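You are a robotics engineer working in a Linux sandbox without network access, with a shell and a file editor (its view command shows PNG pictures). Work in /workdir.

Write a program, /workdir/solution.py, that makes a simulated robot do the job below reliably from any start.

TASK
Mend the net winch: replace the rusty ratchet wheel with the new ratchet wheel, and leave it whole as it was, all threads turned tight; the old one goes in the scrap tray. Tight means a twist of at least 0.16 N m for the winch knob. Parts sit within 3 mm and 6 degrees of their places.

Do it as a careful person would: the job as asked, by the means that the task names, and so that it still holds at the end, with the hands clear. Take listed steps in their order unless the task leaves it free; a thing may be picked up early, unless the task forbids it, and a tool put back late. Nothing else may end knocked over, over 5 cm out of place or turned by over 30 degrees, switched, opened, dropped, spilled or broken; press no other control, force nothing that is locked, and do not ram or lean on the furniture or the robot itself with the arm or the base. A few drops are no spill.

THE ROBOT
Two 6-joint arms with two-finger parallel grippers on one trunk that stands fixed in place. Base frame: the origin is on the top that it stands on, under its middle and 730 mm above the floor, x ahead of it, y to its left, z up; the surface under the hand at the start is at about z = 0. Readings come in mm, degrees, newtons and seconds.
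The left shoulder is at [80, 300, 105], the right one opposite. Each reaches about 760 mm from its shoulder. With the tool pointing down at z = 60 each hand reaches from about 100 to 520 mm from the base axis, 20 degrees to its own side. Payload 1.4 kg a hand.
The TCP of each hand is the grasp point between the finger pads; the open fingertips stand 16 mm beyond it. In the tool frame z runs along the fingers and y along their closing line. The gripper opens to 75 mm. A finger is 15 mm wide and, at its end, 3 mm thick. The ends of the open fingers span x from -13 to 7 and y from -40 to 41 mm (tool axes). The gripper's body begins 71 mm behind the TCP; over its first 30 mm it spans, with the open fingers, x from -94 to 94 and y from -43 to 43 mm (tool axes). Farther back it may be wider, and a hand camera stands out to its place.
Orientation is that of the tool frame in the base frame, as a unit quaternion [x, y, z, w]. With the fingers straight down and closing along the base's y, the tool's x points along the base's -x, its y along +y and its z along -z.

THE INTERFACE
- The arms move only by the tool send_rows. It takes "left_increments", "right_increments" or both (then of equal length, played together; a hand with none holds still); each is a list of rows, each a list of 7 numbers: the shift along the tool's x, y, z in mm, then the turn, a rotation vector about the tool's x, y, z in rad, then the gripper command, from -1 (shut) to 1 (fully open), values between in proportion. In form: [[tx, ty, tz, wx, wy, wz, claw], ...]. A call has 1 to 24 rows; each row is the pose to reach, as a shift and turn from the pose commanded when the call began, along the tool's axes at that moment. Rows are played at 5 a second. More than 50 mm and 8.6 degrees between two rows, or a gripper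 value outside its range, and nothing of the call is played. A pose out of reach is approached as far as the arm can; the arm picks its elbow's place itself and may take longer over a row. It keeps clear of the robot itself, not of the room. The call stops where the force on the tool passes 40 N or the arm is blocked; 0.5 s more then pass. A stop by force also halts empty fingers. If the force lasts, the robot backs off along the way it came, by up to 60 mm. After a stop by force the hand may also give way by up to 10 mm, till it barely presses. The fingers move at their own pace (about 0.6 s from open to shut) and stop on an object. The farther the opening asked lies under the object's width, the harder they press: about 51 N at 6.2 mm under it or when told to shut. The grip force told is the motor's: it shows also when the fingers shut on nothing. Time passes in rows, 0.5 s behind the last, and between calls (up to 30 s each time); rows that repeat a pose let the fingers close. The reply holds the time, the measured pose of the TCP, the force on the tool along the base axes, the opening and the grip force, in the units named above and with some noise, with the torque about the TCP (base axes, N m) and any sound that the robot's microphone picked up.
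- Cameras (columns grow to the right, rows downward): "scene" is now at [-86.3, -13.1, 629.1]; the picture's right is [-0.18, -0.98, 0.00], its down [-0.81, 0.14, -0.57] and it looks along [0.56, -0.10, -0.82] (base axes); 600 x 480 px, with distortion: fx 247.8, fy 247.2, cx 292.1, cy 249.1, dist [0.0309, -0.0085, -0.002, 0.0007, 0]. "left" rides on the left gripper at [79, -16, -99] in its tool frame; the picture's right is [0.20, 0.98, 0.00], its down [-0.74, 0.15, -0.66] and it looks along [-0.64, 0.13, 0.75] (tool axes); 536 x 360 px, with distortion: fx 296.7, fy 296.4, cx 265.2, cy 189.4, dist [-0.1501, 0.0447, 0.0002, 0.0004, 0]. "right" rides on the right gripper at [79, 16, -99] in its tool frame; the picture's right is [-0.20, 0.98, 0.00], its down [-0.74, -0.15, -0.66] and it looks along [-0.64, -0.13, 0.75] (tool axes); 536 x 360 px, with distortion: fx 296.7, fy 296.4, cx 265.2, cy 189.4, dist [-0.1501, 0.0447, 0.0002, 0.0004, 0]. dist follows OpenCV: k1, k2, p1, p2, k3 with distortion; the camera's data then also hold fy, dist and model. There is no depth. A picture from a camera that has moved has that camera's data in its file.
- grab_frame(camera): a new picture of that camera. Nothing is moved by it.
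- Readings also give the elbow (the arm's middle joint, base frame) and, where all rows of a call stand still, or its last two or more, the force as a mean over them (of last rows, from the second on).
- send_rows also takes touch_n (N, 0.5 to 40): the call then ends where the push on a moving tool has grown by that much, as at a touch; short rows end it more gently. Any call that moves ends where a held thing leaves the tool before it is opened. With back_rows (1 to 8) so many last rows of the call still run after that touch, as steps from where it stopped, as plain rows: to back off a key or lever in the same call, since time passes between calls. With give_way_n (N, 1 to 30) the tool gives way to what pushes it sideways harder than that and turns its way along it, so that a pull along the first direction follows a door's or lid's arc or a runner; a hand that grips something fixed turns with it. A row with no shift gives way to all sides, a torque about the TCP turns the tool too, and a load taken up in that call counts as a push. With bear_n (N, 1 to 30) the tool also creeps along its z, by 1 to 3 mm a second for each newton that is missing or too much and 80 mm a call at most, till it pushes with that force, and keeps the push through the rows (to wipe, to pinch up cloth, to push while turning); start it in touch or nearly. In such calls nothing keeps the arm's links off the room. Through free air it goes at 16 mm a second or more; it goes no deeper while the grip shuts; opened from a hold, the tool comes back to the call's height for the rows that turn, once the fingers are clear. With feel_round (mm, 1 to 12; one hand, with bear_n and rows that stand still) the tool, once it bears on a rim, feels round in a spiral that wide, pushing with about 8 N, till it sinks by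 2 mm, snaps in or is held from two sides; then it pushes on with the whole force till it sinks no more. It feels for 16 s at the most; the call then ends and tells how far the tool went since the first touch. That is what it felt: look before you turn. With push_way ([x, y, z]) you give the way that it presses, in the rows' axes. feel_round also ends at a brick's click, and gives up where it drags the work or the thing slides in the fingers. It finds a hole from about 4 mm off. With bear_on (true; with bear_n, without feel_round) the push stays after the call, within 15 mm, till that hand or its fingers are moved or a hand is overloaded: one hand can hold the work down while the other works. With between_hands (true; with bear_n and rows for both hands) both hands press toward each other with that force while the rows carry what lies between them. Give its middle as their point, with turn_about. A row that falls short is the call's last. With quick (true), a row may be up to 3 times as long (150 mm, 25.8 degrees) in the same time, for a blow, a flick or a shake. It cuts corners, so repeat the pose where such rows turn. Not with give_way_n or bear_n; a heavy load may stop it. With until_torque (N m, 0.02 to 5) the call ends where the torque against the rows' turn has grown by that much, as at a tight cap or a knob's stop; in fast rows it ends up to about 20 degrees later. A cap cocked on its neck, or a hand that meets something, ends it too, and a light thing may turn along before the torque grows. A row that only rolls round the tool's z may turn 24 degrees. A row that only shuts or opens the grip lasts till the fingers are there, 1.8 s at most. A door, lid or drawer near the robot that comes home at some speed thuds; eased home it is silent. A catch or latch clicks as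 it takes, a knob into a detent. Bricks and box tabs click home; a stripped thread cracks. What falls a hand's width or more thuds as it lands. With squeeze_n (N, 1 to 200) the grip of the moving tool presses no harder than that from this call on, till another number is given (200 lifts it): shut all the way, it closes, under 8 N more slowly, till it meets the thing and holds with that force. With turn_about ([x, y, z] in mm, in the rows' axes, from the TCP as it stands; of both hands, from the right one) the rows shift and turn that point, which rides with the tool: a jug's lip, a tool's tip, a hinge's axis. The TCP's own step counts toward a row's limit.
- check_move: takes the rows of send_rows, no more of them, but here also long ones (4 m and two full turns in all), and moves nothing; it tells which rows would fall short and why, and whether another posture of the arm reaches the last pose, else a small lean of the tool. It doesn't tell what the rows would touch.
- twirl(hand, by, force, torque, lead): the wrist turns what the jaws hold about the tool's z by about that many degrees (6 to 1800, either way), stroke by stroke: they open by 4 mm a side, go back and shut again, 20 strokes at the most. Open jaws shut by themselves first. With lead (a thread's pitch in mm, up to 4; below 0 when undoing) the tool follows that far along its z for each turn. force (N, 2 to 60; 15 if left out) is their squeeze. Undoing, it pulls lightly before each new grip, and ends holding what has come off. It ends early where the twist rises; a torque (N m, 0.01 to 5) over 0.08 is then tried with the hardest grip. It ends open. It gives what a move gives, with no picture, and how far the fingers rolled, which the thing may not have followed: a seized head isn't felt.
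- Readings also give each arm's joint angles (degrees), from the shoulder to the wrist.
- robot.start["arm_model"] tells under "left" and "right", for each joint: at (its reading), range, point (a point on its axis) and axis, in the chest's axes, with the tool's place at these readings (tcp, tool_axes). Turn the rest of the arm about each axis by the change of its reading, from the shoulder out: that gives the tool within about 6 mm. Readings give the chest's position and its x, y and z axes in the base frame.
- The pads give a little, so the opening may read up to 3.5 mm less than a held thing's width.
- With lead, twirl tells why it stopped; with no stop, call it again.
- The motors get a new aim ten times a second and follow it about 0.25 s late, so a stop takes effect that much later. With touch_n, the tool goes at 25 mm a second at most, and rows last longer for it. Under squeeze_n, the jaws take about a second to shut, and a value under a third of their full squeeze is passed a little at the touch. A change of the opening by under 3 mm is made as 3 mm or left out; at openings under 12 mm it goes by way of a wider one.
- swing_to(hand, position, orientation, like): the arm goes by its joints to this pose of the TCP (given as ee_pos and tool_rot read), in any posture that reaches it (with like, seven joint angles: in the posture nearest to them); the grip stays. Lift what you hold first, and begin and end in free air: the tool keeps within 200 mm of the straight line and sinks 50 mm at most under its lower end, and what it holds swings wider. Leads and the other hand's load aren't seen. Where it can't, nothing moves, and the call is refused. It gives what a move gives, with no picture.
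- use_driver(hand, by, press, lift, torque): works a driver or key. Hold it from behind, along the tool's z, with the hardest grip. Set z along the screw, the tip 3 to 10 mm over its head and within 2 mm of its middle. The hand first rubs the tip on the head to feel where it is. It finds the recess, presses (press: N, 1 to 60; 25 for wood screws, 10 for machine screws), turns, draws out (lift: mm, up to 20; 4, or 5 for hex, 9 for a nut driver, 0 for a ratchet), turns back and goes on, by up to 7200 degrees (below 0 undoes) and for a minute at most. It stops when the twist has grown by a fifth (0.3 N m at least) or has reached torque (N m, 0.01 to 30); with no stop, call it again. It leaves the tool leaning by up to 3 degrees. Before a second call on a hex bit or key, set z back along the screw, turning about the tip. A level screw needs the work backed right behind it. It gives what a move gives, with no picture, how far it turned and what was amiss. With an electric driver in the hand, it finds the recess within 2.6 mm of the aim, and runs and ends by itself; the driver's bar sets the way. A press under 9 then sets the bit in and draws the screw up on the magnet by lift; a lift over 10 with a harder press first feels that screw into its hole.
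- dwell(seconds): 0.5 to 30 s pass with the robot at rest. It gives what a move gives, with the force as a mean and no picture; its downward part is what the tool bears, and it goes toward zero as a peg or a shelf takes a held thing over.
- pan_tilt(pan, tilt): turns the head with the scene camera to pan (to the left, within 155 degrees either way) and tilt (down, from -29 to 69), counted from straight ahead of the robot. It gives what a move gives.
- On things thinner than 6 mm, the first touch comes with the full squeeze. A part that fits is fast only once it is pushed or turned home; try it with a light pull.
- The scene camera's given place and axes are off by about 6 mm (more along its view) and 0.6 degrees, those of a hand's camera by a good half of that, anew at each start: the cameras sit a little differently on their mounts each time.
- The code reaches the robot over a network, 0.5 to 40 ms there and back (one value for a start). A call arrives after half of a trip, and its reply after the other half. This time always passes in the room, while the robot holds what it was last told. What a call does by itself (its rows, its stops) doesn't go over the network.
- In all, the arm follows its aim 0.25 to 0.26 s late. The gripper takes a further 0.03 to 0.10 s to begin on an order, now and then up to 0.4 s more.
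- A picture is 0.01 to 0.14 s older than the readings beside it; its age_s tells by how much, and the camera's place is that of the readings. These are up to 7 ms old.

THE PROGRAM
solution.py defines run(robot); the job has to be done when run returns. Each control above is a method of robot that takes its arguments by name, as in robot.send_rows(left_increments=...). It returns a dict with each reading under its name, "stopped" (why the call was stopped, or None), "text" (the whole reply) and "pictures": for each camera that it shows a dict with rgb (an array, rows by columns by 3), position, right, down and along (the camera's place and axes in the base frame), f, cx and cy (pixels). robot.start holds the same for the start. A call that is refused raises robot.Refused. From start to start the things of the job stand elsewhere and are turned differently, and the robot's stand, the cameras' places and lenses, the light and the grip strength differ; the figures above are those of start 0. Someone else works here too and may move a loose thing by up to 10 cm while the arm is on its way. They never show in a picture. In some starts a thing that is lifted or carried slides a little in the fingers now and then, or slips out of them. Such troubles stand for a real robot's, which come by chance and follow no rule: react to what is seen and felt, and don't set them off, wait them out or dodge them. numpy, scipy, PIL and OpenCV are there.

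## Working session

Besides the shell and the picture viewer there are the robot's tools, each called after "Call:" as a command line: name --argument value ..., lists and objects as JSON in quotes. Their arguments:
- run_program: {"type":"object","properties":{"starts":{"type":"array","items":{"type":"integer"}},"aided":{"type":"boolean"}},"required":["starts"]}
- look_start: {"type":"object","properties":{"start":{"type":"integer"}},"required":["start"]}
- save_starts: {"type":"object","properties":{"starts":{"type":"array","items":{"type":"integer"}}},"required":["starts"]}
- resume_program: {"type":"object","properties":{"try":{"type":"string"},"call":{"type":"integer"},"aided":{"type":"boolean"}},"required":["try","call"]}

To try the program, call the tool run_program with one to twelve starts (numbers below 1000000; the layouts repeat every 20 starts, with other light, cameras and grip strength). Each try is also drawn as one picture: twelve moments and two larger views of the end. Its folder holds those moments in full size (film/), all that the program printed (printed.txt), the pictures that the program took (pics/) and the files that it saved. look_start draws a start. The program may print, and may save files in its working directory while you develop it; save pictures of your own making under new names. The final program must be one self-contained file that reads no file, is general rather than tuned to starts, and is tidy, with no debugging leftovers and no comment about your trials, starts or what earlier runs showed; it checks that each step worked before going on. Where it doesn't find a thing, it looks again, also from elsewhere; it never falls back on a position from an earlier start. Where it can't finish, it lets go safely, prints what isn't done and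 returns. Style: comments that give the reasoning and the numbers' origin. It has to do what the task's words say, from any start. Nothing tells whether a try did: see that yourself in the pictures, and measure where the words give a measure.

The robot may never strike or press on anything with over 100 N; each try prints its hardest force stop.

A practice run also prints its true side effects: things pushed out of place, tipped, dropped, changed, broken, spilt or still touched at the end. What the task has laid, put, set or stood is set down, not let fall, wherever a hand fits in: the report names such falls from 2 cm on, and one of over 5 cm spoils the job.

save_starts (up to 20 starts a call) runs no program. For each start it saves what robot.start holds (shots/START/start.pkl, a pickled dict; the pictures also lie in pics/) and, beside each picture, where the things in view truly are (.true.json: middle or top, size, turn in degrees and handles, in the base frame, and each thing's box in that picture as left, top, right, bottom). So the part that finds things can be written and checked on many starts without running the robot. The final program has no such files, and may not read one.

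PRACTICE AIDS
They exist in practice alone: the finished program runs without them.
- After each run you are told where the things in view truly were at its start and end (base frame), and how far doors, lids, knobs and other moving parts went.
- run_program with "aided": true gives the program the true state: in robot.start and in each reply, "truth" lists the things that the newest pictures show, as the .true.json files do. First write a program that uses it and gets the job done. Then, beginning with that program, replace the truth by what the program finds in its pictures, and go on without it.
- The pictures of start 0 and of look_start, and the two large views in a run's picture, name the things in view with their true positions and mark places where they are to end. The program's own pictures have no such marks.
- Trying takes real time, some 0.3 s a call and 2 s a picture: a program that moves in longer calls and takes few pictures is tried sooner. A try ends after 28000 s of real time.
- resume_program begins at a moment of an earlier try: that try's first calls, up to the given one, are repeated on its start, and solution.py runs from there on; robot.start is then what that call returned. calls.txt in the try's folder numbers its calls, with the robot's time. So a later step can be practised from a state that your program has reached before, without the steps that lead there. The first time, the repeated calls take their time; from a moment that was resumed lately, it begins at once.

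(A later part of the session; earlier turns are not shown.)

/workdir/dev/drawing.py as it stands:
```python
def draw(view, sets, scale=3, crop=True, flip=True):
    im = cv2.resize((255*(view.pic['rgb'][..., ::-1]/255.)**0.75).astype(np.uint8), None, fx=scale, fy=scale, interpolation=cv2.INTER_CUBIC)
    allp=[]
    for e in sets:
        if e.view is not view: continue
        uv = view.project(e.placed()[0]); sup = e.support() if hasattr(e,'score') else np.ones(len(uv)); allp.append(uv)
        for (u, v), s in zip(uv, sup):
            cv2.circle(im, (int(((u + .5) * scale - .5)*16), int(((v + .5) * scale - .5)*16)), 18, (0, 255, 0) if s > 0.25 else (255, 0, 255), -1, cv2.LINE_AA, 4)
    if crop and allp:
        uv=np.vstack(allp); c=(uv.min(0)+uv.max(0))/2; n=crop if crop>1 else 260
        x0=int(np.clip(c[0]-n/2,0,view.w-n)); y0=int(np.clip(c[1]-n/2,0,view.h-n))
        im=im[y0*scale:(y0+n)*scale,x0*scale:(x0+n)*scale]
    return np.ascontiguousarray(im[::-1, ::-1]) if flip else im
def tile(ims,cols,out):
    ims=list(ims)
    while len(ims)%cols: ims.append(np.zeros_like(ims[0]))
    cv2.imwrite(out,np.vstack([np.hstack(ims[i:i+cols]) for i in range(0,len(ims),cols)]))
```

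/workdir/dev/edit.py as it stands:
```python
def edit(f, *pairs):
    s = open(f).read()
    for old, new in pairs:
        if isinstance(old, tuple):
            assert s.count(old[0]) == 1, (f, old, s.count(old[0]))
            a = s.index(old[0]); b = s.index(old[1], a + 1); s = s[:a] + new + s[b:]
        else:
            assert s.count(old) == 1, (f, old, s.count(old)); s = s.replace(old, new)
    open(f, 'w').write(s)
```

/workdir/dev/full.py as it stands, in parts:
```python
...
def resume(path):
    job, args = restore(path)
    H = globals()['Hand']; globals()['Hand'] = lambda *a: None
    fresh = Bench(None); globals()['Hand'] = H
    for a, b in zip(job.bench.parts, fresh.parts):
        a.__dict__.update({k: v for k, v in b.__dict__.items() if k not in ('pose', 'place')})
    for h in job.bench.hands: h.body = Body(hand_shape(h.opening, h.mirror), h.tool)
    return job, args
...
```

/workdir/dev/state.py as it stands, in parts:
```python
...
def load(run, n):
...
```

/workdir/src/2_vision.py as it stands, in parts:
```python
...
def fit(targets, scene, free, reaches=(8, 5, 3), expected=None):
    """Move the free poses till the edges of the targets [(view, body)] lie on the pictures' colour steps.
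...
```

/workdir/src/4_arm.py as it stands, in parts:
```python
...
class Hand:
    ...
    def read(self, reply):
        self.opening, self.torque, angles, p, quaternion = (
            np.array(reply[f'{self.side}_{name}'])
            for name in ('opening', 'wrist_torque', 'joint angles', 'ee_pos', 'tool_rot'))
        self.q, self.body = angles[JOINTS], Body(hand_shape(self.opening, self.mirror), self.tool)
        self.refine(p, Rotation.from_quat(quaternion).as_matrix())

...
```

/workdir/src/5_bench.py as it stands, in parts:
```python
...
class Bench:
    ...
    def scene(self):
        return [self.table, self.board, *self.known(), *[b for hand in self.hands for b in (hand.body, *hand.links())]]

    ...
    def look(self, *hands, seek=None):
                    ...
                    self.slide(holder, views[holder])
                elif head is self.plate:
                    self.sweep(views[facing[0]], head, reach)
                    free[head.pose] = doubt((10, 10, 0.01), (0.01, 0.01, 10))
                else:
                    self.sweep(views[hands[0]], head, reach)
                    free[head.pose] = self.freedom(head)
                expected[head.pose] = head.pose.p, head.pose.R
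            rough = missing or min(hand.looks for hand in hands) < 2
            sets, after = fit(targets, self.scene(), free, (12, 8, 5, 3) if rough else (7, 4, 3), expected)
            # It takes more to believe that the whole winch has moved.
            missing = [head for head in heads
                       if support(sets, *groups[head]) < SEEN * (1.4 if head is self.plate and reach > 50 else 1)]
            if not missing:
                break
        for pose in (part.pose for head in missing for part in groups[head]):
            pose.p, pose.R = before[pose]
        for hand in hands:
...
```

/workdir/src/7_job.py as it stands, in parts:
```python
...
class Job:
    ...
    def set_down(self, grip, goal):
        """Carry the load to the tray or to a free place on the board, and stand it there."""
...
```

```bash
cd /workdir && sed -n 47,200p runs/037_start316/trace.txt | cut -c1-210 | grep -v "retire\|get_bear"
```

```text
[ 21 182s]      LOOK r d(1.4 -1.5 2.7) r(0.8 -1.4 -0.1) rusty:0.55 cpu 8.9
[ 21 182s]              rusty (361.9 -7.5 31.9)/-4.9/180.0 T-est (-4.9 -7.5 -0.5)/22/178
[ 22 192s]     . move r tip (360.1 -58.2 68.7) aim-q (0.3 1.4 0.2 -0.8 0.8 0.6) F (0 -1 1) T (0.03 0.05 0.04) o 74.4 
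[ 23 192s]     LOOK r d(1.3 -1.0 -0.4) r(-0.0 -0.6 -0.1) rusty:0.59 cpu 9.5
[ 23 192s]             rusty (362.4 -7.9 31.9)/-4.8/180.0 T-est (-5.4 -7.1 -0.5)/22/178
[ 23 192s]     turn_over Grip(right rusty wheel off 94 tilt 45)
[ 24 205s]      . move r tip (364.9 -20.7 27.5) aim-q (0.7 1.7 -0.9 -1.2 0.7 0.5) F (-5 -5 2) T (-0.05 0.06 -0.01) o 36.4 
   [25] STOP stopped in row 2 (right hand): the held thing left the tool; the commanded pose is now the measured one
   [25] NOTE stopped in row 2 (right hand) : the held thing left the tool; the commanded pose is now the measured one
[ 26 207s]      . hinge r tip (369.7 -16.9 32.5) aim-q (0.1 0.3 -0.4 0.0 0.0 0.0) F (-2 -1 2) T (0.09 0.05 0.00) o 20.6 
[ 27 209s]      . move r tip (363.0 -5.4 81.0) aim-q (0.2 -1.9 -1.4 0.4 -1.1 0.7) F (0 -0 -5) T (0.04 -0.02 0.02) o 5.8 rusty (363.2 12.2 67.5)/178.9/134.7 T-est (-11.9 -8.8 -1.2)/33/134
[ 27 209s]      travel right (411.1 -333.8 81.0) . onward=[[(383.3 -331.1 24.0),.],[(368.3 -329.7 24.0),.]]
[ 29 214s]       . travel r tip (407.6 -332.6 77.1) aim-q (-0.1 0.4 -0.1 -4.4 0.3 -1.2) F (-0 0 1) T (0.03 0.16 -0.07) o 5.8 rusty (420.6 -333.7 59.1)/-95.3/46.3 T-est (-5.1 -8.6 1.7)/-31/46
[ 30 216s]      . move r tip (411.7 -333.3 57.7) aim-q (-0.1 0.2 0.1 -4.0 1.5 -1.0) F (-0 0 -0) T (0.10 0.16 -0.01) o 5.8 rusty (425.1 -334.5 39.9)/-95.3/45.2 T-est (-4.4 -7.9 1.8)/-31/45
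[ 31 219s]      . hinge r tip (389.5 -332.0 33.0) aim-q (0.3 -0.9 0.4 -2.7 0.8 0.3) F (4 -1 -1) T (-0.01 0.12 0.06) o 23.3 rusty (403.4 -333.4 15.8)/-95.6/43.1 T-est (7.5 -10.9 4.6)/-17/11
[ 32 222s]      . move r tip (364.2 -329.9 48.8) aim-q (0.5 -0.3 -1.2 1.0 0.8 0.7) F (1 -3 -3) T (0.02 -0.08 0.08) o 23.2 
[ 32 222s]      let_go right
[ 33 224s]       . release r tip (363.7 -330.2 48.1) aim-q (0.1 -0.0 -0.2 -0.6 0.1 -0.1) F (-1 -1 -1) T (0.02 0.04 0.01) o 74.9 
[ 34 225s]       . move r tip (323.8 -325.7 95.6) aim-q (0.3 -0.5 -0.7 1.1 0.8 0.7) F (0 -2 -4) T (0.00 -0.07 0.06) o 74.9 
[ 34 225s]     approach rusty wheel tray
[ 34 225s]      reach_for rusty wheel tray
[ 34 225s]       travel right (382.7 -333.6 81.4) . [[(390.1 -333.6 66.9),.],[(397.4 -333.6 52.4),.],[(404.8 -333.6 37.9),.]]
[ 36 228s]        . travel r tip (381.9 -334.1 78.7) aim-q (-0.1 0.8 -1.1 1.0 -0.5 1.0) F (-5 -0 -3) T (-0.07 -0.09 0.00) o 74.9 
[ 37 228s]      LOOK r d(1.1 0.6 1.1) r(0.4 -0.0 -0.2) rusty:0.52 cpu 10.9
[ 37 228s]              rusty (417.9 -342.3 11.0)/-22.2/0.0 T-est (-2.9 -2.7 -0.4)/0/0
[ 37 228s]      reach_for rusty wheel tray
[ 37 228s]       travel right (393.4 -332.3 81.3) . [[(400.2 -335.1 66.8),.],[(407.1 -337.9 52.4),.],[(413.9 -340.7 37.9),.]]
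[ 39 240s]        . travel r tip (392.9 -332.7 79.8) aim-q (0.3 0.8 -1.2 1.1 0.7 1.1) F (-4 -1 -2) T (0.03 -0.09 0.07) o 74.9 
[ 40 240s]      LOOK r d(0.2 0.7 0.2) r(0.5 -0.0 -0.2) rusty:0.53 cpu 10.5
[ 40 240s]              rusty (417.7 -340.4 11.0)/-22.2/0.0 T-est (-2.7 -4.6 -0.4)/0/0
[ 41 252s]     . move r tip (407.7 -335.7 54.3) aim-q (-0.2 0.6 0.5 -1.0 0.4 -0.8) F (-1 0 2) T (0.12 0.05 -0.03) o 74.9 
[ 42 252s]     LOOK r d(0.0 0.8 -0.1) r(0.5 0.1 -0.1) rusty:0.51 cpu 14.6
[ 42 252s]             rusty (417.7 -340.5 11.0)/-22.3/0.0 T-est (-2.7 -4.5 -0.4)/0/0
[ 43 268s]     . move r tip (422.7 -339.6 24.9) aim-q (-0.5 0.9 0.5 -0.8 -0.6 -1.0) F (0 2 3) T (0.00 0.09 -0.03) o 74.9 
[ 44 268s]     . nudge r tip (419.3 -342.4 23.5) aim-q (-0.4 0.9 0.4 1.0 0.5 -0.4) F (-2 1 2) T (0.10 -0.08 -0.04) o 74.9 
[ 45 270s]     . shut r tip (419.0 -342.8 23.5) aim-q (-0.4 1.0 0.3 0.9 0.4 -0.4) F (1 1 3) T (0.12 -0.09 0.02) o 21.6 
[ 46 271s]    . move r tip (417.6 -343.6 45.6) aim-q (-0.1 -1.6 -1.7 0.3 -0.2 -0.4) F (0 1 -5) T (-0.04 -0.08 -0.07) o 21.6 rusty (415.6 -342.8 33.1)/-22.0/0.5 T-est (-2.7 -4.2 -1.5)/-0/1
CHECKPOINT 046_set_down call 46
[ 46 271s]    set_down Grip(right rusty wheel off 0 tilt 27) tray
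[ 46 271s]     put_in_tray Grip(right rusty wheel off 0 tilt 27)
[ 46 271s]      bring_over Grip(right rusty wheel off 0 tilt 27) [(297.1 157.1 15.0)] 45
[ 46 271s]       travel right (298.1 159.0 72.5) . onward=[[(298.1 159.0 27.5),.]]
[ 48 276s]        . travel r tip (292.0 161.1 73.5) aim-q (-0.3 0.2 -0.0 -2.1 -0.1 -0.6) F (0 1 1) T (-0.06 0.06 -0.03) o 21.6 rusty (291.0 159.3 61.0)/63.3/0.3 T-est (-8.1 -7.2 -9.4)/-0/1
[ 49 276s]      LOOK r d(0.8 0.7 1.8) r(0.3 -0.3 -0.1) rusty:0.48 scrap:0.51 cpu 0.2
[ 49 276s]              rusty (291.5 160.3 62.6)/63.1/0.7 T-est (-8.5 -8.2 -11.0)/-0/1
[ 49 276s]              scrap (315.1 167.0 11.0)/84.3/0.0 T-est (-25.1 -15.0 0.0)/3/0
[ 50 277s]      . move r tip (317.6 165.3 62.2) aim-q (-0.1 0.7 -2.0 -0.1 -0.4 -0.7) F (-5 -7 -4) T (0.08 -0.02 -0.06) o 21.6 rusty (316.2 163.7 49.5)/62.2/0.1 T-est (-8.2 -8.7 -11.9)/-0/2
[ 51 279s]      . move r tip (318.3 174.0 38.8) aim-q (0.1 1.1 1.3 -2.4 0.0 -0.6) F (1 2 6) T (-0.04 0.23 -0.02) o 21.6 rusty (317.2 172.7 26.1)/62.8/1.7 T-est (-6.0 -10.5 -11.5)/-1/1
[ 51 279s]     let_go right
[ 52 281s]      . release r tip (318.1 174.1 39.7) aim-q (-0.0 0.2 -0.4 -0.2 0.5 0.1) F (-1 -3 -1) T (0.01 0.01 -0.01) o 74.8 
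[ 53 282s]      . move r tip (307.4 149.5 91.5) aim-q (-0.1 -1.5 -0.4 0.5 0.0 -0.0) F (-0 -0 -3) T (0.07 -0.03 0.03) o 74.8 
[ 54 282s]     LOOK r d(-1.8 -5.1 -8.2) r(-1.8 0.6 -0.1) rusty:0.47 cpu 1.1
[ 54 282s]             rusty (318.9 165.5 15.4)/62.4/0.0 T-est (-7.8 -3.5 -0.8)/-0/0
[ 54 282s]   travel right (277.5 -401.5 160.0) .
[ 56 288s]    . travel r tip (275.9 -402.4 164.3) aim-q (-0.1 -0.3 0.6 0.5 -0.5 -0.6) F (3 -0 3) T (-0.05 -0.04 -0.10) o 74.8 
real time 164 s, cpu 69 s, calls 56
```

```bash
cd /workdir && ls runs/037_start316 | tr '\n' ' '; cat dev/mont.py; cat src/2_vision.py
```

```text
calls.txt ck_018_achieve.pkl ck_046_set_down.pkl dbg_0009_look0.jpg dbg_0014_look0.jpg dbg_0015_look0.jpg dbg_0018_look0.jpg dbg_0021_look0.jpg dbg_0023_look0.jpg dbg_0037_look0.jpg dbg_0040_look0.jpg dbg_0042_look0.jpg dbg_0049_look0.jpg dbg_0054_look0.jpg film film.png log.pkl pics printed.txt solution.py trace.txt import sys, numpy as np, cv2
def mont(files,out,cols=3,rot=True,scale=1.0):
    ims=[]
    for f in files:
        im=cv2.imread(f)
        if rot and 'scene' not in f: im=im[::-1,::-1].copy()
        im=cv2.resize(im,(int(536*scale),int(360*scale)),interpolation=cv2.INTER_CUBIC)
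        cv2.putText(im,f.split('/')[-1],(5,15),cv2.FONT_HERSHEY_SIMPLEX,0.5,(0,255,255),1)
        ims.append(im)
    while len(ims)%cols: ims.append(np.zeros_like(ims[0]))
    cv2.imwrite(out,np.vstack([np.hstack(ims[i:i+cols]) for i in range(0,len(ims),cols)]))
if __name__=='__main__':
    mont(sys.argv[4:],sys.argv[1],int(sys.argv[2]),True,float(sys.argv[3]))
# ---------------------------------------------------------------- solids, and fitting them to pictures

# Typical picture colours. Only the direction of the step between two of them is used, so light and
# colour cast matter little. Bare steel mirrors its surroundings and has no colour to expect.
COLOURS = dict(blue=(58, 82, 135), board=(112, 124, 122), wood=(205, 165, 115), rust=(112, 74, 58),
               black=(45, 45, 45), strap=(165, 163, 150), red=(185, 45, 38), finger=(56, 54, 52),
               screw=(95, 95, 95), brass=(120, 100, 50), bright=(150, 150, 152), wall=(170, 168, 160),
               steel=(np.nan,) * 3)

# A solid tells where rays hit it, and gives points on the edges that an eye may see: each with the
# edge's direction and the outward side. Its weight is the trust in those edges; 0 only hides others.


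def along(a, b, step):
    m = max(1, int(np.linalg.norm(b - a) / step))
    return a + np.outer((np.arange(m) + 0.5) / m, b - a), np.tile(unit(b - a), (m, 1))


def nonzero(x):
    return np.where(np.abs(x) < 1e-9, 1e-9, x)


class Round:
    """An upright cylinder, or with r1 a cone; rims tells whether its lower and upper rim show."""

    def __init__(self, r, z0, z1, colour, at=(0, 0), r1=None, weight=1.0, rims=(1, 1)):
        self.r0, self.r1, self.z0, self.z1 = r, r if r1 is None else r1, z0, z1
        self.colour, self.at, self.weight, self.rims = colour, np.array([*at, 0.0]), weight, rims
        self.slope = (self.r1 - self.r0) / (z1 - z0)
        self.centre = self.at + [0, 0, (z0 + z1) / 2]
        self.size = np.hypot(max(self.r0, self.r1), (z1 - z0) / 2)

    def hit(self, o, d):
        o, k = o - self.at, self.slope
        r = self.r0 + k * (o[2] - self.z0)
        a = d[:, 0] ** 2 + d[:, 1] ** 2 - (k * d[:, 2]) ** 2
        b = d[:, :2] @ o[:2] - r * k * d[:, 2]
        disc = b * b - a * (o[:2] @ o[:2] - r * r)
        t = (-b - np.sqrt(np.maximum(disc, 0))) / nonzero(a)
        z = o[2] + t * d[:, 2]
        best = np.where((disc > 0) & (t > 0) & (z >= self.z0) & (z <= self.z1), t, np.inf)
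        for z, r in ((self.z0, self.r0), (self.z1, self.r1)):
            t = (z - o[2]) / nonzero(d[:, 2])
            inside = (t > 0) & (np.linalg.norm(o[:2] + t[:, None] * d[:, :2], axis=1) <= r)
            best = np.where(inside, np.minimum(t, best), best)
        return best

    def edges(self, eye, step):
        out, e, k = [], eye - self.at, self.slope
        for z, r, shows in zip((self.z0, self.z1), (self.r0, self.r1), self.rims):
            if shows:
                a = np.linspace(0, 2 * np.pi, max(12, int(2 * np.pi * r / step)), endpoint=False)
                n = np.c_[np.cos(a), np.sin(a), 0 * a]
                out.append((self.at + r * n + z * UP, np.cross(UP, n), n))
        c = (self.r0 + k * (e[2] - self.z0)) / max(np.hypot(e[0], e[1]), 1e-6)
        if self.z1 - self.z0 > 2.5 and abs(c) < 1:
            for side in (-1, 1):
                n = ahead(heading(e) + side * np.degrees(np.arccos(c)))
                P, T = along(self.at + self.r0 * n + self.z0 * UP, self.at + self.r1 * n + self.z1 * UP, step)
                out.append((P, T, np.tile(n, (len(P), 1))))
        return out


class Prism:
    """An upright prism on an anticlockwise outline; with a fillet its edges show only in outline."""

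    def __init__(self, corners, z0, z1, colour, weight=1.0, fillet=0.0, rims=(1, 1)):
        self.a = np.array(corners, float)
        self.e = np.roll(self.a, -1, 0) - self.a
        self.n = unit(np.c_[self.e[:, 1], -self.e[:, 0], 0 * self.e[:, 0]])
        self.z0, self.z1, self.colour, self.weight, self.fillet, self.rims = z0, z1, colour, weight, fillet, rims
        self.centre = np.r_[self.a.mean(0), (z0 + z1) / 2]
        self.size = np.hypot(np.linalg.norm(self.a - self.centre[:2], axis=1).max(), (z1 - z0) / 2)

    def hit(self, o, d):
        rel = self.a - o[:2]
        den = nonzero(np.outer(d[:, 0], self.e[:, 1]) - np.outer(d[:, 1], self.e[:, 0]))
        t = (rel[:, 0] * self.e[:, 1] - rel[:, 1] * self.e[:, 0]) / den
        u = (np.outer(d[:, 1], rel[:, 0]) - np.outer(d[:, 0], rel[:, 1])) / den
        crosses = (u >= 0) & (u < 1)
        z = o[2] + t * d[:, 2:]
        best = np.where(crosses & (t > 0) & (z >= self.z0) & (z <= self.z1), t, np.inf).min(1)
        for z in (self.z0, self.z1):
            tz = (z - o[2]) / nonzero(d[:, 2])
            inside = (tz > 0) & ((crosses & (t > tz[:, None])).sum(1) % 2 == 1)
            best = np.where(inside, np.minimum(tz, best), best)
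        return best

    def edges(self, eye, step):
        out = []
        for i, (a, e, n) in enumerate(zip(self.a, self.e, self.n)):
            facing = (eye[:2] - a) @ n[:2] > 0
            for z, up, shows in zip((self.z0, self.z1), (-1, 1), self.rims):
                outline = facing != ((eye[2] - z) * up > 0)
                if shows and (outline or facing and not self.fillet):
                    P, T = along(np.r_[a, z], np.r_[a + e, z], step)
                    if self.fillet:
                        m = unit(np.cross(T, P - eye))
                        P = P + self.fillet * (m * np.sign(m @ (n + up * UP))[:, None] - n - up * UP)
                    out.append((P, T, np.tile(n, (len(P), 1))))
            if self.z1 - self.z0 > 4 and not self.fillet:
                P, T = along(np.r_[a, self.z0], np.r_[a, self.z1], step)
                out.append((P, T, np.tile(unit(n + self.n[i - 1]), (len(P), 1))))
        return out


class Hull:
    """The convex hull of some corners, of which only the outline shows; a hollow one is open at the top."""

    def __init__(self, corners, colour, hollow=False):
        self.v, self.colour, self.weight, self.hollow = np.array(corners, float), colour, 1.0, hollow
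        self.hull = ConvexHull(self.v)
        self.centre = self.v.mean(0)
        self.size = np.linalg.norm(self.v - self.centre, axis=1).max()

    def hit(self, o, d):
        eq = self.hull.equations
        den = nonzero(d @ eq[:, :3].T)
        t = -(eq[:, :3] @ o + eq[:, 3]) / den
        near, far = np.where(den < 0, t, -np.inf).max(1), np.where(den > 0, t, np.inf).min(1)
        into = self.hollow & (o[2] + near * d[:, 2] > self.v[:, 2].max() - 0.01)
        return np.where((near < far) & (near > 0), np.where(into, far - 2, near), np.inf)  # walls 2 mm thick

    def edges(self, eye, step):
        eq, out = self.hull.equations, []
        seen = eq[:, :3] @ eye + eq[:, 3] > 0
        for i in np.flatnonzero(seen):
            for k, j in enumerate(self.hull.neighbors[i]):
                if not seen[j]:
                    P, T = along(*self.v[np.delete(self.hull.simplices[i], k)], step)
                    out.append((P, T, np.tile(unit(eq[i, :3] + eq[j, :3]), (len(P), 1))))
        return out


class Body:
    def __init__(self, solids, pose, name=''):
        self.solids, self.pose, self.name = solids, pose, name

    def at(self):
        return self.pose.world()[0]

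    def yaw(self):
        return heading(self.pose.world()[1][:, 0])


def cast(bodies, eye, d):
    """Distance along each ray to the first solid, and that solid's number."""
    best, which, k = np.full(len(d), np.inf), np.full(len(d), -1), 0
    for body in bodies:
        p, R = body.pose.world()
        o, local = (eye - p) @ R, d @ R
        for s in body.solids:
            c = s.centre - o
            near = np.flatnonzero(c @ c - np.maximum(local @ c, 0) ** 2 <= s.size ** 2)
            if len(near):
                t = s.hit(o, local[near])
                closer = t < best[near]
                best[near[closer]], which[near[closer]] = t[closer], k
            k += 1
    return best, which


def camera_pose(pic):
    axes = np.c_[pic['right'], pic['down'], pic['along']]
    return Pose(pic['position'], Rotation.from_matrix(axes).as_matrix())


class View:
    """A picture and the pose of its camera."""

    def __init__(self, pic, pose):
        self.pic, self.pose, self.f = pic, pose, pic['f']
        self.rgb = cv2.GaussianBlur(pic['rgb'].astype(np.float32), (0, 0), 0.6)
        self.h, self.w = self.rgb.shape[:2]

    def eye(self):
        return self.pose.world()[0]

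    def project(self, X):
        p, R = self.pose.world()
        c = (X - p) @ R
        z = np.maximum(c[..., 2], 1e-3)
        x, y = np.clip(c[..., 0] / z, -2, 2), np.clip(c[..., 1] / z, -2, 2)
        k1, k2, p1, p2, k3 = self.pic.get('dist', np.zeros(5))
        r2 = x * x + y * y
        g = 1 + r2 * (k1 + r2 * (k2 + r2 * k3))
        u, v = x * g + 2 * p1 * x * y + p2 * (r2 + 2 * x * x), y * g + p1 * (r2 + 2 * y * y) + 2 * p2 * x * y
        return np.stack([self.pic['cx'] + self.f * u, self.pic['cy'] + self.pic.get('fy', self.f) * v], -1)

    def inside(self, uv, margin=3):
        return np.all((uv >= margin) & (uv < np.array([self.w, self.h]) - margin), axis=-1)

    def sample(self, uv):
        flat = uv.reshape(len(uv), -1, 2).astype(np.float32)
        colours = cv2.remap(self.rgb, flat, None, cv2.INTER_LINEAR, borderMode=cv2.BORDER_REPLICATE)
        return colours.reshape(*uv.shape[:-1], 3)


def tone(logstep):
    """A step in log colour with most of its brightness taken out, since shadows change that."""
    return logstep - 0.6 * logstep.mean(-1, keepdims=True)


class Edges:
    """The points of a body's edges that a view can see, some px pixels apart."""

    def __init__(self, view, body, scene, px=4.0):
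        self.view, self.body = view, body
        eye, (p, R) = view.eye(), body.pose.world()
        local = (eye - p) @ R
        solids = [s for b in scene for s in b.solids]
        first = sum(len(b.solids) for b in scene[:scene.index(body)])
        pieces = [(*e, np.full(len(e[0]), first + k)) for k, s in enumerate(body.solids) if s.weight
                  for e in s.edges(local, px * np.linalg.norm(local - s.centre) / view.f)]
        P, T, N, own = (np.concatenate(x) for x in zip(*pieces))
        keep = view.inside(view.project(P @ R.T + p))
        P, T, N, own = P[keep], T[keep], N[keep], own[keep]
        X = P @ R.T + p
        dist = np.linalg.norm(X - eye, axis=1)
        across = np.cross(T @ R.T, unit(X - eye))
        M = unit(across) * (dist / view.f)[:, None]  # one pixel across the edge
        # Three rays a point: is it hidden, and what lies on either side of it?
        t, which = cast(scene, eye, unit(np.vstack([X + 0.3 * N @ R.T, X + 1.5 * M, X - 1.5 * M]) - eye))
        _, plus, minus = which.reshape(3, -1)
        keep = (t[:len(X)] > dist - 1.2) & ((plus == own) | (minus == own)) & (np.linalg.norm(across, axis=1) > 0.25)
        logs = np.log(np.array([COLOURS[s.colour] for s in solids] + [COLOURS['wall']]) + 10.0)
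        step = tone(logs[plus] - logs[minus])
        size = np.linalg.norm(step, axis=1)
        # Between like colours an edge shows only on bare metal, whose faces catch the light differently.
        keep &= ~(size < 0.1) | np.array([s.colour in ('steel', 'bright', 'rust') for s in solids])[own]
        self.known, self.step = (size >= 0.1)[keep], np.nan_to_num(unit(step))[keep]
        self.weight = (np.array([s.weight for s in solids])[own] * np.where(size < 0.1, 0.5, 1))[keep]
        self.P, self.T, self.M = P[keep], T[keep], (M @ R)[keep]

    def placed(self):
        p, R = self.body.pose.world()
        return self.P @ R.T + p, self.M @ R.T, self.T @ R.T

    def strength(self, step, colour):
        """How well colour steps (per pixel, across the edge) match the expected ones: 0 to 1."""
        g = tone(step / (colour + 10))
        size = np.linalg.norm(g, axis=-1) + 1e-6
        match = np.maximum((g * self.step[:, None]).sum(-1), 0) / size
        # Steps of 3.5 % a pixel stand clear of the cameras' grain.
        return size ** 2 / (size ** 2 + 0.035 ** 2) * np.where(self.known[:, None], match ** 2, 0.6)

    def measure(self, reach):
        """Look so many pixels across every edge point for the three likeliest colour steps."""
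        X, M, T = self.placed()
        uv = self.view.project(X)
        across, lengthwise = self.view.project(X + M) - uv, unit(self.view.project(X + 0.1 * T) - uv)
        s = np.arange(-reach - 1.5, reach + 1.6, 0.5)
        at = uv[:, None] + s[:, None] * across[:, None]
        profile = sum(self.view.sample(at + k * lengthwise[:, None]) for k in (-1.3, 0, 1.3)) / 3
        step = (profile[:, 4:] + profile[:, 3:-1] - profile[:, 1:-3] - profile[:, :-4]) / 3
        score = self.strength(step, profile[:, 2:-2]) * self.view.inside(at[:, 2:-2], 1)
        size = np.linalg.norm(step, axis=-1)
        a, b, c = size[:, :-2], size[:, 1:-1], size[:, 2:]
        score = score[:, 1:-1] * ((b > a) & (b >= c))
        where = s[3:-3] + 0.25 * (a - c) / np.minimum(a - 2 * b + c, -1e-6)  # the top of a parabola
        top = np.argsort(-score, axis=1)[:, :3]
        self.score = np.take_along_axis(score, top, 1)
        self.where = np.where(self.score > 0, np.take_along_axis(where, top, 1), 0)
        p, R = self.view.pose.world()
        self.X0, self.M0 = (X - p) @ R, M @ R / (M * M).sum(1, keepdims=True)

    def offsets(self):
        """Pixels from the model's edges, as the poses now stand, to the steps found; points; pixels per mm."""
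        p, R = self.view.pose.world()
        X = self.placed()[0]
        c = (X - p) @ R
        depth = np.linalg.norm(c, axis=1) / np.linalg.norm(self.X0, axis=1)
        return self.where - (((c - self.X0) * self.M0).sum(1) / depth)[:, None], X, self.M0 @ R.T / depth[:, None]

    def support(self):
        """For each point, how surely the picture has its edge within a pixel."""
        return (self.score * np.exp(-0.5 * self.offsets()[0] ** 2)).max(1)


def fit(targets, scene, free, reaches=(8, 5, 3), expected=None):
    """Move the free poses till the edges of the targets [(view, body)] lie on the pictures' colour steps.

    free gives each pose's covariance round where it is expected (by default where it stands).
    Returns the edges and the poses' covariances after the fit.
    """
    poses = list(free)
    expected = [(expected or {}).get(q, (q.p, q.R)) for q in poses]
    prior = np.linalg.inv(block_diag(*free.values()))
    for reach in reaches:
        sets = [e for e in (Edges(view, body, scene) for view, body in targets) if len(e.P)]
        for e in sets:
            e.measure(reach)
        # Gauss-Newton; each point leans on the steps near it, and ever nearer ones as the fit closes in.
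        for width in np.geomspace(reach / 2, max(reach / 4.5, 0.7), 6):
            H = prior.copy()
            g = prior @ np.concatenate([np.r_[p - q.p, logrot(R @ q.R.T)] for q, (p, R) in zip(poses, expected)])
            for e in sets:
                r, X, M = e.offsets()
                w = e.score * np.exp(-0.5 * (r / width) ** 2)
                w = w / (w.sum(1, keepdims=True) + 0.25) * e.weight[:, None] / (2.0 * width) ** 2
                J = np.zeros((len(X), len(poses), 6))
                for sign, chain in ((1, e.body.pose.chain()), (-1, e.view.pose.chain())):
                    for q in filter(free.__contains__, chain):
                        axes = q.parent.world()[1] if q.parent else np.eye(3)
                        J[:, poses.index(q)] += sign * np.c_[M @ axes, np.cross(X - q.world()[0], M) @ axes]
                J = J.reshape(len(X), -1)
                H += J.T @ (J * w.sum(1)[:, None])
                g += J.T @ (w * r).sum(1)
            for q, d in zip(poses, np.linalg.solve(H, g).reshape(-1, 6)):
                q.p, q.R = q.p + d[:3], rotvec(d[3:]) @ q.R
    C = np.linalg.inv(H)
    return sets, {q: C[6 * k:6 * k + 6, 6 * k:6 * k + 6] for k, q in enumerate(poses)}


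def support(sets, *bodies):
    """Mean support of those bodies' edges; a body that is barely in view gets little."""
    found = [e.support() for e in sets if e.body in bodies]
    return sum(s.sum() for s in found) / max(sum(len(s) for s in found), 25)


def search(view, bodies, scene, shifts, px=6.0, width=1.5):
    """For each shift of the bodies, how well their edges meet colour steps that wide in pixels."""
    total, weight = np.zeros(len(shifts)), 1e-9
    for e in (Edges(view, body, scene, px) for body in bodies):
        if len(e.P):
            X, M, _ = e.placed()
            a, b = (view.project((X + side * width * M)[:, None] + shifts) for side in (-1, 1))
            ca, cb = view.sample(a), view.sample(b)
            total += e.weight @ (e.strength((cb - ca) / 3, (ca + cb) / 2) * view.inside(a))
            weight += e.weight.sum()
    return total / weight
```

View /workdir/runs/037_start316/dbg_0049_look0.jpg

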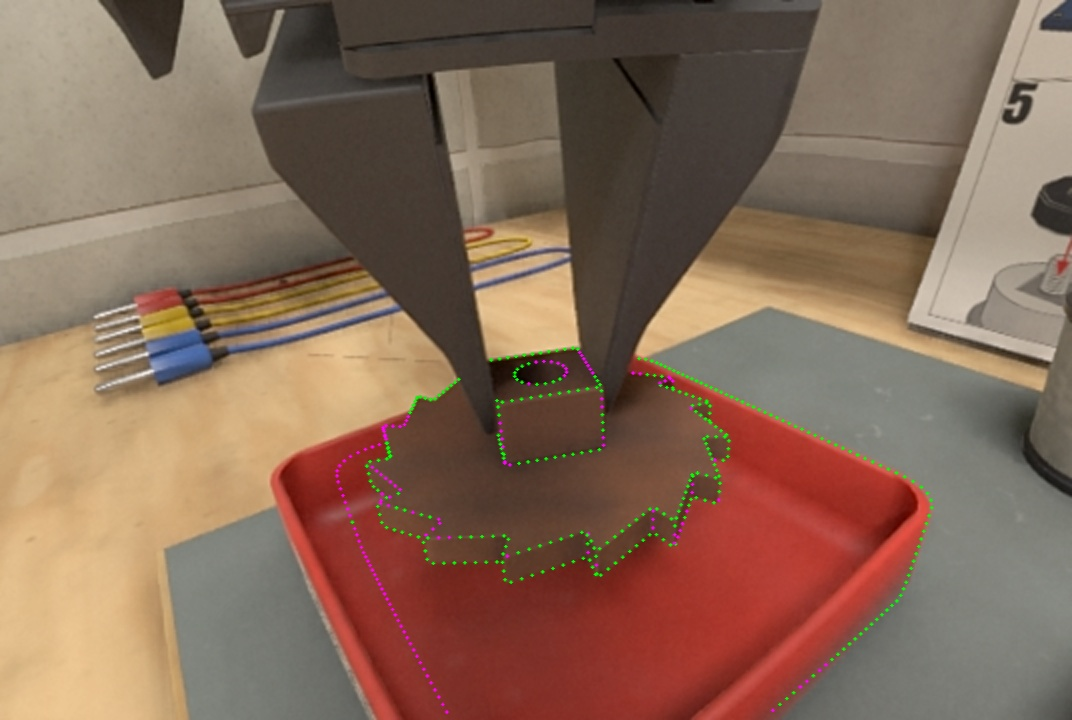

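```bash
cd /workdir && cat dev/t_tray.py dev/replay.py; grep -h -A2 "LOOK.*scrap:" runs/02[4-8]_*/trace.txt | grep "LOOK\|scrap" | cut -c1-150 | head -80
```

```text
def main(robot):
    for k in range(8):
        r = robot.dwell(seconds=0.5)
        robot.grab_frame(camera='left')
        builtins.print(r['clock'], r['stopped'], r['left_force'], r['left_ee_pos'], trs('scrap tray', 'rusty ratchet wheel'))
# replay.py RUN script.py : runs the present code against the recorded replies of a run (in /tmp/replay)
import sys, os, glob, pickle, cv2
rundir, script = os.path.abspath(sys.argv[1]), os.path.abspath(sys.argv[2])
log = pickle.load(open(rundir + '/log.pkl', 'rb'))
def unpack(r):
    r = dict(r); r['pictures'] = {c: {**p, 'rgb': cv2.imdecode(p['rgb'], 1)} for c, p in r.get('pictures', {}).items()}
    return r
class Played:
    class Refused(Exception): pass
    start = unpack(log[0][3])
    def __getattr__(s, name):
        def call(**kw):
            rest = [e for e in log if e[0] > SPY.n]
            if name == 'check_move' and (not rest or rest[0][1] != name): SPY.n -= 1; return {'text': 'every row is in reach'}
            while rest and rest[0][1] == 'check_move' and name != 'check_move': SPY.n += 1; rest.pop(0)
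            if not rest or rest[0][1] != name: print('REPLAY ENDS at', SPY.n, name); os._exit(0)
            return unpack(rest[0][3])
        return call
WD = os.environ.get('WD', '/tmp/replay'); os.makedirs(WD, exist_ok=True); [os.remove(f) for f in glob.glob(WD + '/*')]; os.chdir(WD)
for f in sorted(glob.glob(os.environ.get('SRC', '/workdir/src') + '/[1-9]_*.py')): exec(compile(open(f).read(), f, 'exec'))
run_job = run
for f in ('/workdir/dev/hooks.py', '/workdir/dev/full.py', script): exec(compile(open(f).read(), f, 'exec'))
run(Played())
[ 79 147s]      LOOK l d(-1.8 -0.4 0.7) r(-0.1 0.1 -0.3) winch:0.54 rusty:0.47 scrap:0.75 cpu 0.2
[ 91 158s]      LOOK l d(1.2 -0.7 2.4) r(-0.4 -0.3 0.2) rusty:0.47 scrap:0.60 cpu 0.2
[ 91 158s]              scrap (295.8 117.2 10.9)/0.8/0.0 T-est (-7.8 2.8 0.1)/-1/0
[105 182s]      LOOK l d(-1.6 -0.5 2.0) r(-0.2 0.1 -0.4) winch:0.55 rusty:0.48 scrap:0.57 cpu 0.3
[ 78 146s]      LOOK r d(-0.4 -0.5 -3.1) r(-0.5 0.2 -0.1) rusty:0.53 scrap:0.79 cpu 0.2
[ 78 146s]              scrap (285.9 62.9 11.1)/87.5/0.0 T-est (9.1 -1.9 -0.1)/0/0
[ 88 163s]      LOOK l d(-0.3 -1.2 0.4) r(-0.4 0.4 0.0) rusty:0.42 scrap:0.55 cpu 0.2
[ 88 163s]              scrap (246.0 153.8 11.0)/-1.4/0.0 T-est (-7.0 9.2 0.0)/0/0
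[ 87 156s]      LOOK l d(-3.0 -0.3 0.8) r(-0.1 0.6 -0.4) winch:0.54 rusty:0.43 scrap:0.60 cpu 0.3
[ 75 157s]      LOOK l d(1.6 -0.1 1.7) r(-0.1 -0.5 0.2) rusty:0.45 scrap:0.70 cpu 0.2
[ 75 157s]              scrap (302.1 265.5 10.9)/86.8/0.0 T-est (-5.1 -17.5 0.1)/-1/0
[ 84 157s]      LOOK l d(-2.9 -0.0 -1.0) r(0.2 0.2 -0.3) winch:0.55 rusty:0.49 scrap:0.52 cpu 0.3
[ 81 159s]      LOOK l d(-2.6 -2.1 0.4) r(-0.5 0.1 -0.4) winch:0.57 rusty:0.47 scrap:0.54 cpu 0.2
[ 83 153s]      LOOK l d(0.6 -0.9 0.8) r(-0.2 -0.0 -0.0) rusty:0.45 scrap:0.64 cpu 0.2
[ 83 153s]              scrap (309.6 234.1 10.9)/86.8/0.0 T-est (-7.6 -8.1 0.1)/-1/0
[105 191s]      LOOK l d(-0.9 0.3 -0.0) r(0.1 0.1 -0.0) winch:0.48 rusty:0.47 scrap:0.74 cpu 0.2
[ 90 178s]      LOOK l d(-0.5 -1.9 0.7) r(-0.3 -0.2 -0.4) winch:0.57 rusty:0.48 scrap:0.82 cpu 0.2
[ 88 157s]      LOOK l d(-3.5 0.0 -0.8) r(0.1 0.6 -0.4) winch:0.45 rusty:0.44 scrap:0.65 cpu 0.3
[ 83 143s]      LOOK l d(1.9 -0.7 3.0) r(-0.6 -0.2 0.2) rusty:0.47 scrap:0.60 cpu 0.2
[ 83 143s]              scrap (295.4 127.2 10.9)/0.8/0.0 T-est (-7.4 -7.2 0.1)/-1/0
[ 70 142s]      LOOK l d(0.6 -0.5 1.8) r(-0.2 -0.1 0.1) rusty:0.46 scrap:0.60 cpu 0.2
[ 70 142s]              scrap (282.1 214.4 10.9)/3.3/0.0 T-est (-3.1 -10.4 0.1)/-2/0
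[ 98 165s]      LOOK l d(1.1 -0.4 0.7) r(-0.2 -0.4 0.2) rusty:0.47 scrap:0.75 cpu 0.2
[ 98 165s]              scrap (283.3 256.5 11.0)/86.7/0.0 T-est (-3.3 -12.5 0.0)/-1/0
[ 81 151s]      LOOK l d(1.0 -1.0 2.2) r(-0.7 -0.1 -0.0) rusty:0.44 scrap:0.59 cpu 0.2
[ 81 151s]              scrap (281.4 226.7 10.9)/91.9/0.0 T-est (-3.4 -4.6 0.1)/-1/0
[ 85 154s]      LOOK l d(-1.2 -0.7 2.3) r(-0.5 0.1 -0.5) winch:0.54 rusty:0.45 scrap:0.60 cpu 0.2
[ 81 147s]      LOOK l d(-0.6 -0.2 -0.1) r(0.0 0.3 -0.1) rusty:0.45 scrap:0.79 cpu 0.2
[ 81 147s]              scrap (286.6 272.6 11.0)/0.1/0.0 T-est (6.4 -11.6 -0.0)/-1/0
[ 76 139s]      LOOK r d(0.3 -1.6 -2.7) r(-0.7 -0.1 -0.0) rusty:0.51 scrap:0.77 cpu 0.2
[ 76 139s]              scrap (297.2 59.9 11.1)/86.9/0.1 T-est (-2.2 1.1 -0.1)/1/0
[ 87 160s]      LOOK l d(-0.4 -0.3 -1.2) r(0.2 -0.1 0.1) rusty:0.42 scrap:0.49 cpu 0.2
[ 87 160s]              scrap (236.3 165.5 11.0)/-4.7/0.0 T-est (3.7 -2.5 -0.0)/4/0
[ 89 157s]      LOOK l d(1.2 1.6 2.9) r(0.2 -0.2 0.0) winch:0.58 rusty:0.46 scrap:0.57 cpu 0.2
[ 73 139s]      LOOK l d(-1.1 1.5 -0.6) r(0.2 0.3 0.4) winch:0.58 rusty:0.45 scrap:0.67 cpu 0.2
[ 77 150s]      LOOK l d(1.2 -0.3 0.5) r(-0.1 -0.5 0.1) rusty:0.43 scrap:0.81 cpu 0.2
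[ 77 150s]              scrap (298.9 271.3 11.0)/1.1/0.0 T-est (-11.9 -7.3 -0.0)/-1/0
```

```bash
cd /workdir && cat dev/hooks.py dev/go.py dev/brief.sh dev/t_rep.py
```

```text
# ---------------- development hooks ----------------
import pickle, time, os, sys, traceback, copy
np.set_printoptions(suppress=True, linewidth=220, precision=2)
exec(open('/workdir/dev/drawing.py').read())
import builtins
TRACE = sys.stdout if 'WD' in globals() else open('trace.txt', 'w')
def print(*a, flush=True):
    builtins.print(*a, file=TRACE, flush=True)
    if TRACE is not sys.stdout and str(a[0]).startswith(('Trying', 'Stopped', 'Not done', 'The ', 'real time', 'Traceback')): builtins.print(*a)
def pack(r, name):
    out = {k: v for k, v in r.items() if k != 'pictures' and (k != 'text' or name == 'check_move')}
    if name in ('grab_frame', 'start'):
        out['pictures'] = {c: {**p, 'rgb': cv2.imencode('.png', p['rgb'])[1]} for c, p in r.get('pictures', {}).items()}
    return out
class Spy:
    def __init__(s, robot):
        s._r, s.start, s.Refused, s.log, s.n, s.truth = robot, robot.start, robot.Refused, [], 0, robot.start.get('truth')
        s.last=robot.start; s.clock=0; s.log.append((0, 'start', {}, pack(robot.start, 'start')))
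    def __getattr__(s, name):
        if name.startswith('__'): raise AttributeError(name)
        def call(**kw):
            r = getattr(s._r, name)(**kw); s.n += 1
            s.clock=r.get('clock',s.clock)
            if 'left_force' in r: s.last = r
            if r.get('truth'): s.truth = r['truth']
            s.log.append((s.n, name, kw, pack(r, name)))
            if r.get('stopped'): print('   [%d] STOP' % s.n, r['stopped'])
            for k, v in r.items():
                if name != 'check_move' and k not in BASEKEYS and 'mean force' not in k and 'so far' not in k and 'allow a turn' not in k: print('   [%d] NOTE' % s.n, k, ':', v)
            return r
        return call
BASEKEYS = set('stopped text taken truth pictures clock'.split()) | {s + k for s in ('left_', 'right_') for k in ('ee_pos', 'tool_rot', 'force', 'wrist_torque', 'opening', 'grip_force', 'joint angles', 'elbow')} | {'chest position', 'chest axes', 'head pan, tilt'}
def tr(name):
    for t in SPY.truth or []:
        if t['name'] == name: return t
def trs(*names):
    return ' '.join('%s:%s/%s/%s' % (n.split()[-1 if n[0] in 'ws' else 0], t['centre'], t['yaw'], t['tilt']) for n in names for t in [tr(n)] if t)
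def snap(tag, view, sets, **kw):
    cv2.imwrite('dbg_%04d_%s.jpg' % (SPY.n, tag), draw(view, sets, 2, crop=False, flip=view.w < 590, **kw))
def checkpoint(job, tag):
    with open('ck_%s.pkl' % tag, 'wb') as f:
        p = pickle.Pickler(f); p.persistent_id = lambda o: 'robot' if isinstance(o, Spy) else ('cls:' + o.__name__ if isinstance(o, type) and o.__name__ in globals() and globals()[o.__name__] is o and o.__module__ == Hand.__module__ else None)
        p.dump((SPY.n, job))
    print('CHECKPOINT', tag, 'call', SPY.n)
def restore(path):
    with open(path, 'rb') as f:
        u = pickle.Unpickler(f); u.persistent_load = lambda i: SPY if i == 'robot' else globals()[i[4:]]
        SPY.n, job = u.load()
    return job
def run(robot):
    global SPY
    SPY = Spy(robot); t0 = time.time()
    try:
        main(SPY)
    except Exception:
        print(traceback.format_exc())
    finally:
        pickle.dump(SPY.log, open('log.pkl', 'wb')); print('real time %.0f s, cpu %.0f s, calls %d' % (time.time() - t0, time.process_time(), SPY.n))
def main(robot):
    run_job(robot)
#!/bin/bash
for r in "$@"; do f=runs/$r/trace.txt; [ -f $f ] || f=runs/$r/printed.txt; echo "=== $r"; grep -E 'STOP|NOTE|Trying|Stopped|Not done|Traceback|Error|~|SPOT False|find |square_up|raise_load|sink' $f | cut -c1-${W:-190} | head -${N:-14}; done
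def main(robot):
    job, args = resume(os.environ['CK'])
    job.achieve(*args)
```

```bash
cd /workdir && python3 - <<'EOF'
exec(open('dev/edit.py').read())
edit('src/5_bench.py',
("""            rough = missing or min(hand.looks for hand in hands) < 2
""","""            if self.tray in missing:  # it fills the picture: 10 mm of error in the hand's height makes 40 pixels
                fit([(views[hands[0]], self.tray)], self.scene(), free, (40, 20), expected)
            rough = missing or min(hand.looks for hand in hands) < 2
"""))
EOF
cat > dev/t_traylook.py <<'EOF'
# replays the look at the tray from the set_down checkpoint of a run
def main(robot):
    ck = [f for f in sorted(glob.glob(rundir + '/ck_*_set_down.pkl'))]
    for f in ck:
        job, args = resume(f)
        if args[1] == 'tray':
            for h in job.bench.hands: h.span = h.load.width if h.load else 0
            job.set_down(*args); return
EOF
for r in 037_start316 036_start316 $(cd runs; ls -d 028_*); do echo $r; python3 dev/replay.py runs/$r dev/t_traylook.py 2>&1 | grep -A2 "LOOK.*scrap:\|Error\|ENDS" | cut -c1-150; done
```

```text
037_start316
[ 49 276s]    LOOK r d(0.7 -2.2 -8.6) r(-1.0 0.1 -0.3) rusty:0.50 scrap:0.83 cpu 0.2
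[ 49 276s]            rusty (291.2 157.2 52.2)/63.0/0.9 T-est (-8.4 -5.3 -0.6)/0/1
[ 49 276s]            scrap (298.3 158.5 11.1)/87.1/0.0 T-est (-8.3 -6.5 -0.1)/-0/0
036_start316
[ 69 345s]    LOOK r d(-0.3 -2.5 -7.4) r(-1.1 0.1 -0.3) rusty:0.52 scrap:0.82 cpu 0.2
[ 69 345s]            rusty (290.4 155.1 53.2)/62.9/0.9 T-est (-9.5 -5.2 -0.6)/0/2
[ 69 345s]            scrap (299.4 158.8 11.1)/86.9/0.0 T-est (-9.4 -6.8 -0.1)/0/0
028_start101
[ 88 157s]    LOOK l d(-3.9 1.3 1.3) r(0.6 0.2 -0.4) winch:0.44 rusty:0.44 scrap:0.68 cpu 0.3
[ 88 157s]            winch (274.1 -104.4 0.0)/-104.0/0.0 T-est (11.7 -11.2 0.0)/-0/0
[ 88 157s]            rusty (222.0 136.6 60.9)/-45.2/0.3 T-est (13.0 -13.6 -3.3)/0/1
028_start109
[ 83 143s]    LOOK l d(1.9 -0.7 3.0) r(-0.6 -0.2 0.2) rusty:0.47 scrap:0.60 cpu 0.2
[ 83 143s]            rusty (292.7 127.7 59.4)/-36.6/0.8 T-est (-7.8 -6.7 -1.8)/-1/0
[ 83 143s]            scrap (295.4 127.2 10.9)/0.8/0.0 T-est (-7.4 -7.2 0.1)/-1/0
028_start205
[ 70 142s]    LOOK l d(0.6 -0.5 1.8) r(-0.2 -0.1 0.1) rusty:0.46 scrap:0.60 cpu 0.2
[ 70 142s]            rusty (280.9 221.0 61.9)/-19.4/0.3 T-est (-3.0 -10.9 -2.3)/-1/0
[ 70 142s]            scrap (282.1 214.4 10.9)/3.3/0.0 T-est (-3.1 -10.4 0.1)/-2/0
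028_start207
[ 98 165s]    LOOK l d(1.1 -0.4 0.7) r(-0.2 -0.4 0.2) rusty:0.47 scrap:0.75 cpu 0.3
[ 98 165s]            rusty (282.0 257.2 59.0)/-10.8/0.3 T-est (-3.1 -11.3 -1.4)/-0/1
[ 98 165s]            scrap (283.2 256.5 11.0)/86.7/0.0 T-est (-3.2 -12.5 0.0)/-1/0
028_start210
[ 81 151s]    LOOK l d(1.0 -0.9 2.2) r(-0.7 -0.1 -0.0) rusty:0.45 scrap:0.59 cpu 0.3
[ 81 151s]            rusty (273.7 226.4 60.3)/-108.0/0.4 T-est (-0.8 -5.5 -2.7)/-0/1
[ 81 151s]            scrap (281.4 226.7 10.9)/91.9/0.0 T-est (-3.4 -4.7 0.1)/-1/0
028_start212
[ 85 154s]    LOOK l d(-1.1 -0.7 2.3) r(-0.5 0.1 -0.5) winch:0.54 rusty:0.45 scrap:0.60 cpu 0.3
[ 85 154s]            winch (220.0 -3.3 0.0)/-102.1/0.0 T-est (6.2 -5.1 0.0)/1/0
[ 85 154s]            rusty (230.5 160.3 60.2)/-39.7/0.7 T-est (5.4 -5.4 -1.6)/1/1
028_start213
[ 81 147s]    LOOK l d(-0.7 -0.2 -0.1) r(0.0 0.3 -0.1) rusty:0.45 scrap:0.79 cpu 0.2
[ 81 147s]            rusty (282.5 263.3 59.8)/-8.6/0.8 T-est (6.3 -10.2 -0.2)/-1/1
[ 81 147s]            scrap (286.5 272.6 11.0)/0.1/0.0 T-est (6.5 -11.6 -0.0)/-1/0
028_start214
[ 76 139s]    LOOK r d(0.4 -1.6 -2.7) r(-0.7 -0.1 -0.0) rusty:0.51 scrap:0.77 cpu 0.2
[ 76 139s]            rusty (288.4 56.1 57.1)/-33.1/0.6 T-est (0.6 2.8 -2.5)/0/1
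[ 76 139s]            scrap (297.2 59.9 11.1)/86.9/0.1 T-est (-2.2 1.1 -0.1)/1/0
028_start215
[ 87 160s]    LOOK l d(-0.3 -0.3 -1.9) r(0.2 -0.2 0.1) rusty:0.42 scrap:0.49 cpu 0.2
[ 87 160s]            rusty (228.0 170.7 57.8)/-67.9/0.8 T-est (9.2 -10.8 -3.2)/-0/1
[ 87 160s]            scrap (236.1 167.8 11.1)/-4.3/0.0 T-est (3.9 -4.8 -0.1)/3/0
028_start216
[ 89 157s]    LOOK l d(1.2 1.5 2.8) r(0.2 -0.2 0.0) winch:0.57 rusty:0.46 scrap:0.57 cpu 0.3
[ 89 157s]            winch (302.1 -4.0 0.0)/-99.2/0.0 T-est (-11.9 -1.3 -0.0)/0/0
[ 89 157s]            rusty (301.7 166.0 63.7)/-119.2/1.1 T-est (-10.8 -3.8 -2.1)/0/1
028_start217
[ 73 139s]    LOOK l d(-1.1 1.4 -0.6) r(0.2 0.3 0.4) winch:0.58 rusty:0.45 scrap:0.66 cpu 0.3
[ 73 139s]            winch (321.2 75.8 0.0)/-91.6/0.0 T-est (5.4 -0.8 -0.0)/-0/0
[ 73 139s]            rusty (274.5 242.2 57.2)/-104.6/1.2 T-est (8.4 -3.0 0.4)/-0/1
028_start42
[ 77 150s]    LOOK l d(1.2 -0.3 0.5) r(-0.1 -0.5 0.1) rusty:0.43 scrap:0.81 cpu 0.3
[ 77 150s]            rusty (298.8 268.8 60.2)/-7.4/0.5 T-est (-9.8 -6.9 -0.6)/-1/1
[ 77 150s]            scrap (298.9 271.3 11.0)/1.1/0.0 T-est (-11.9 -7.3 -0.0)/-1/0
```

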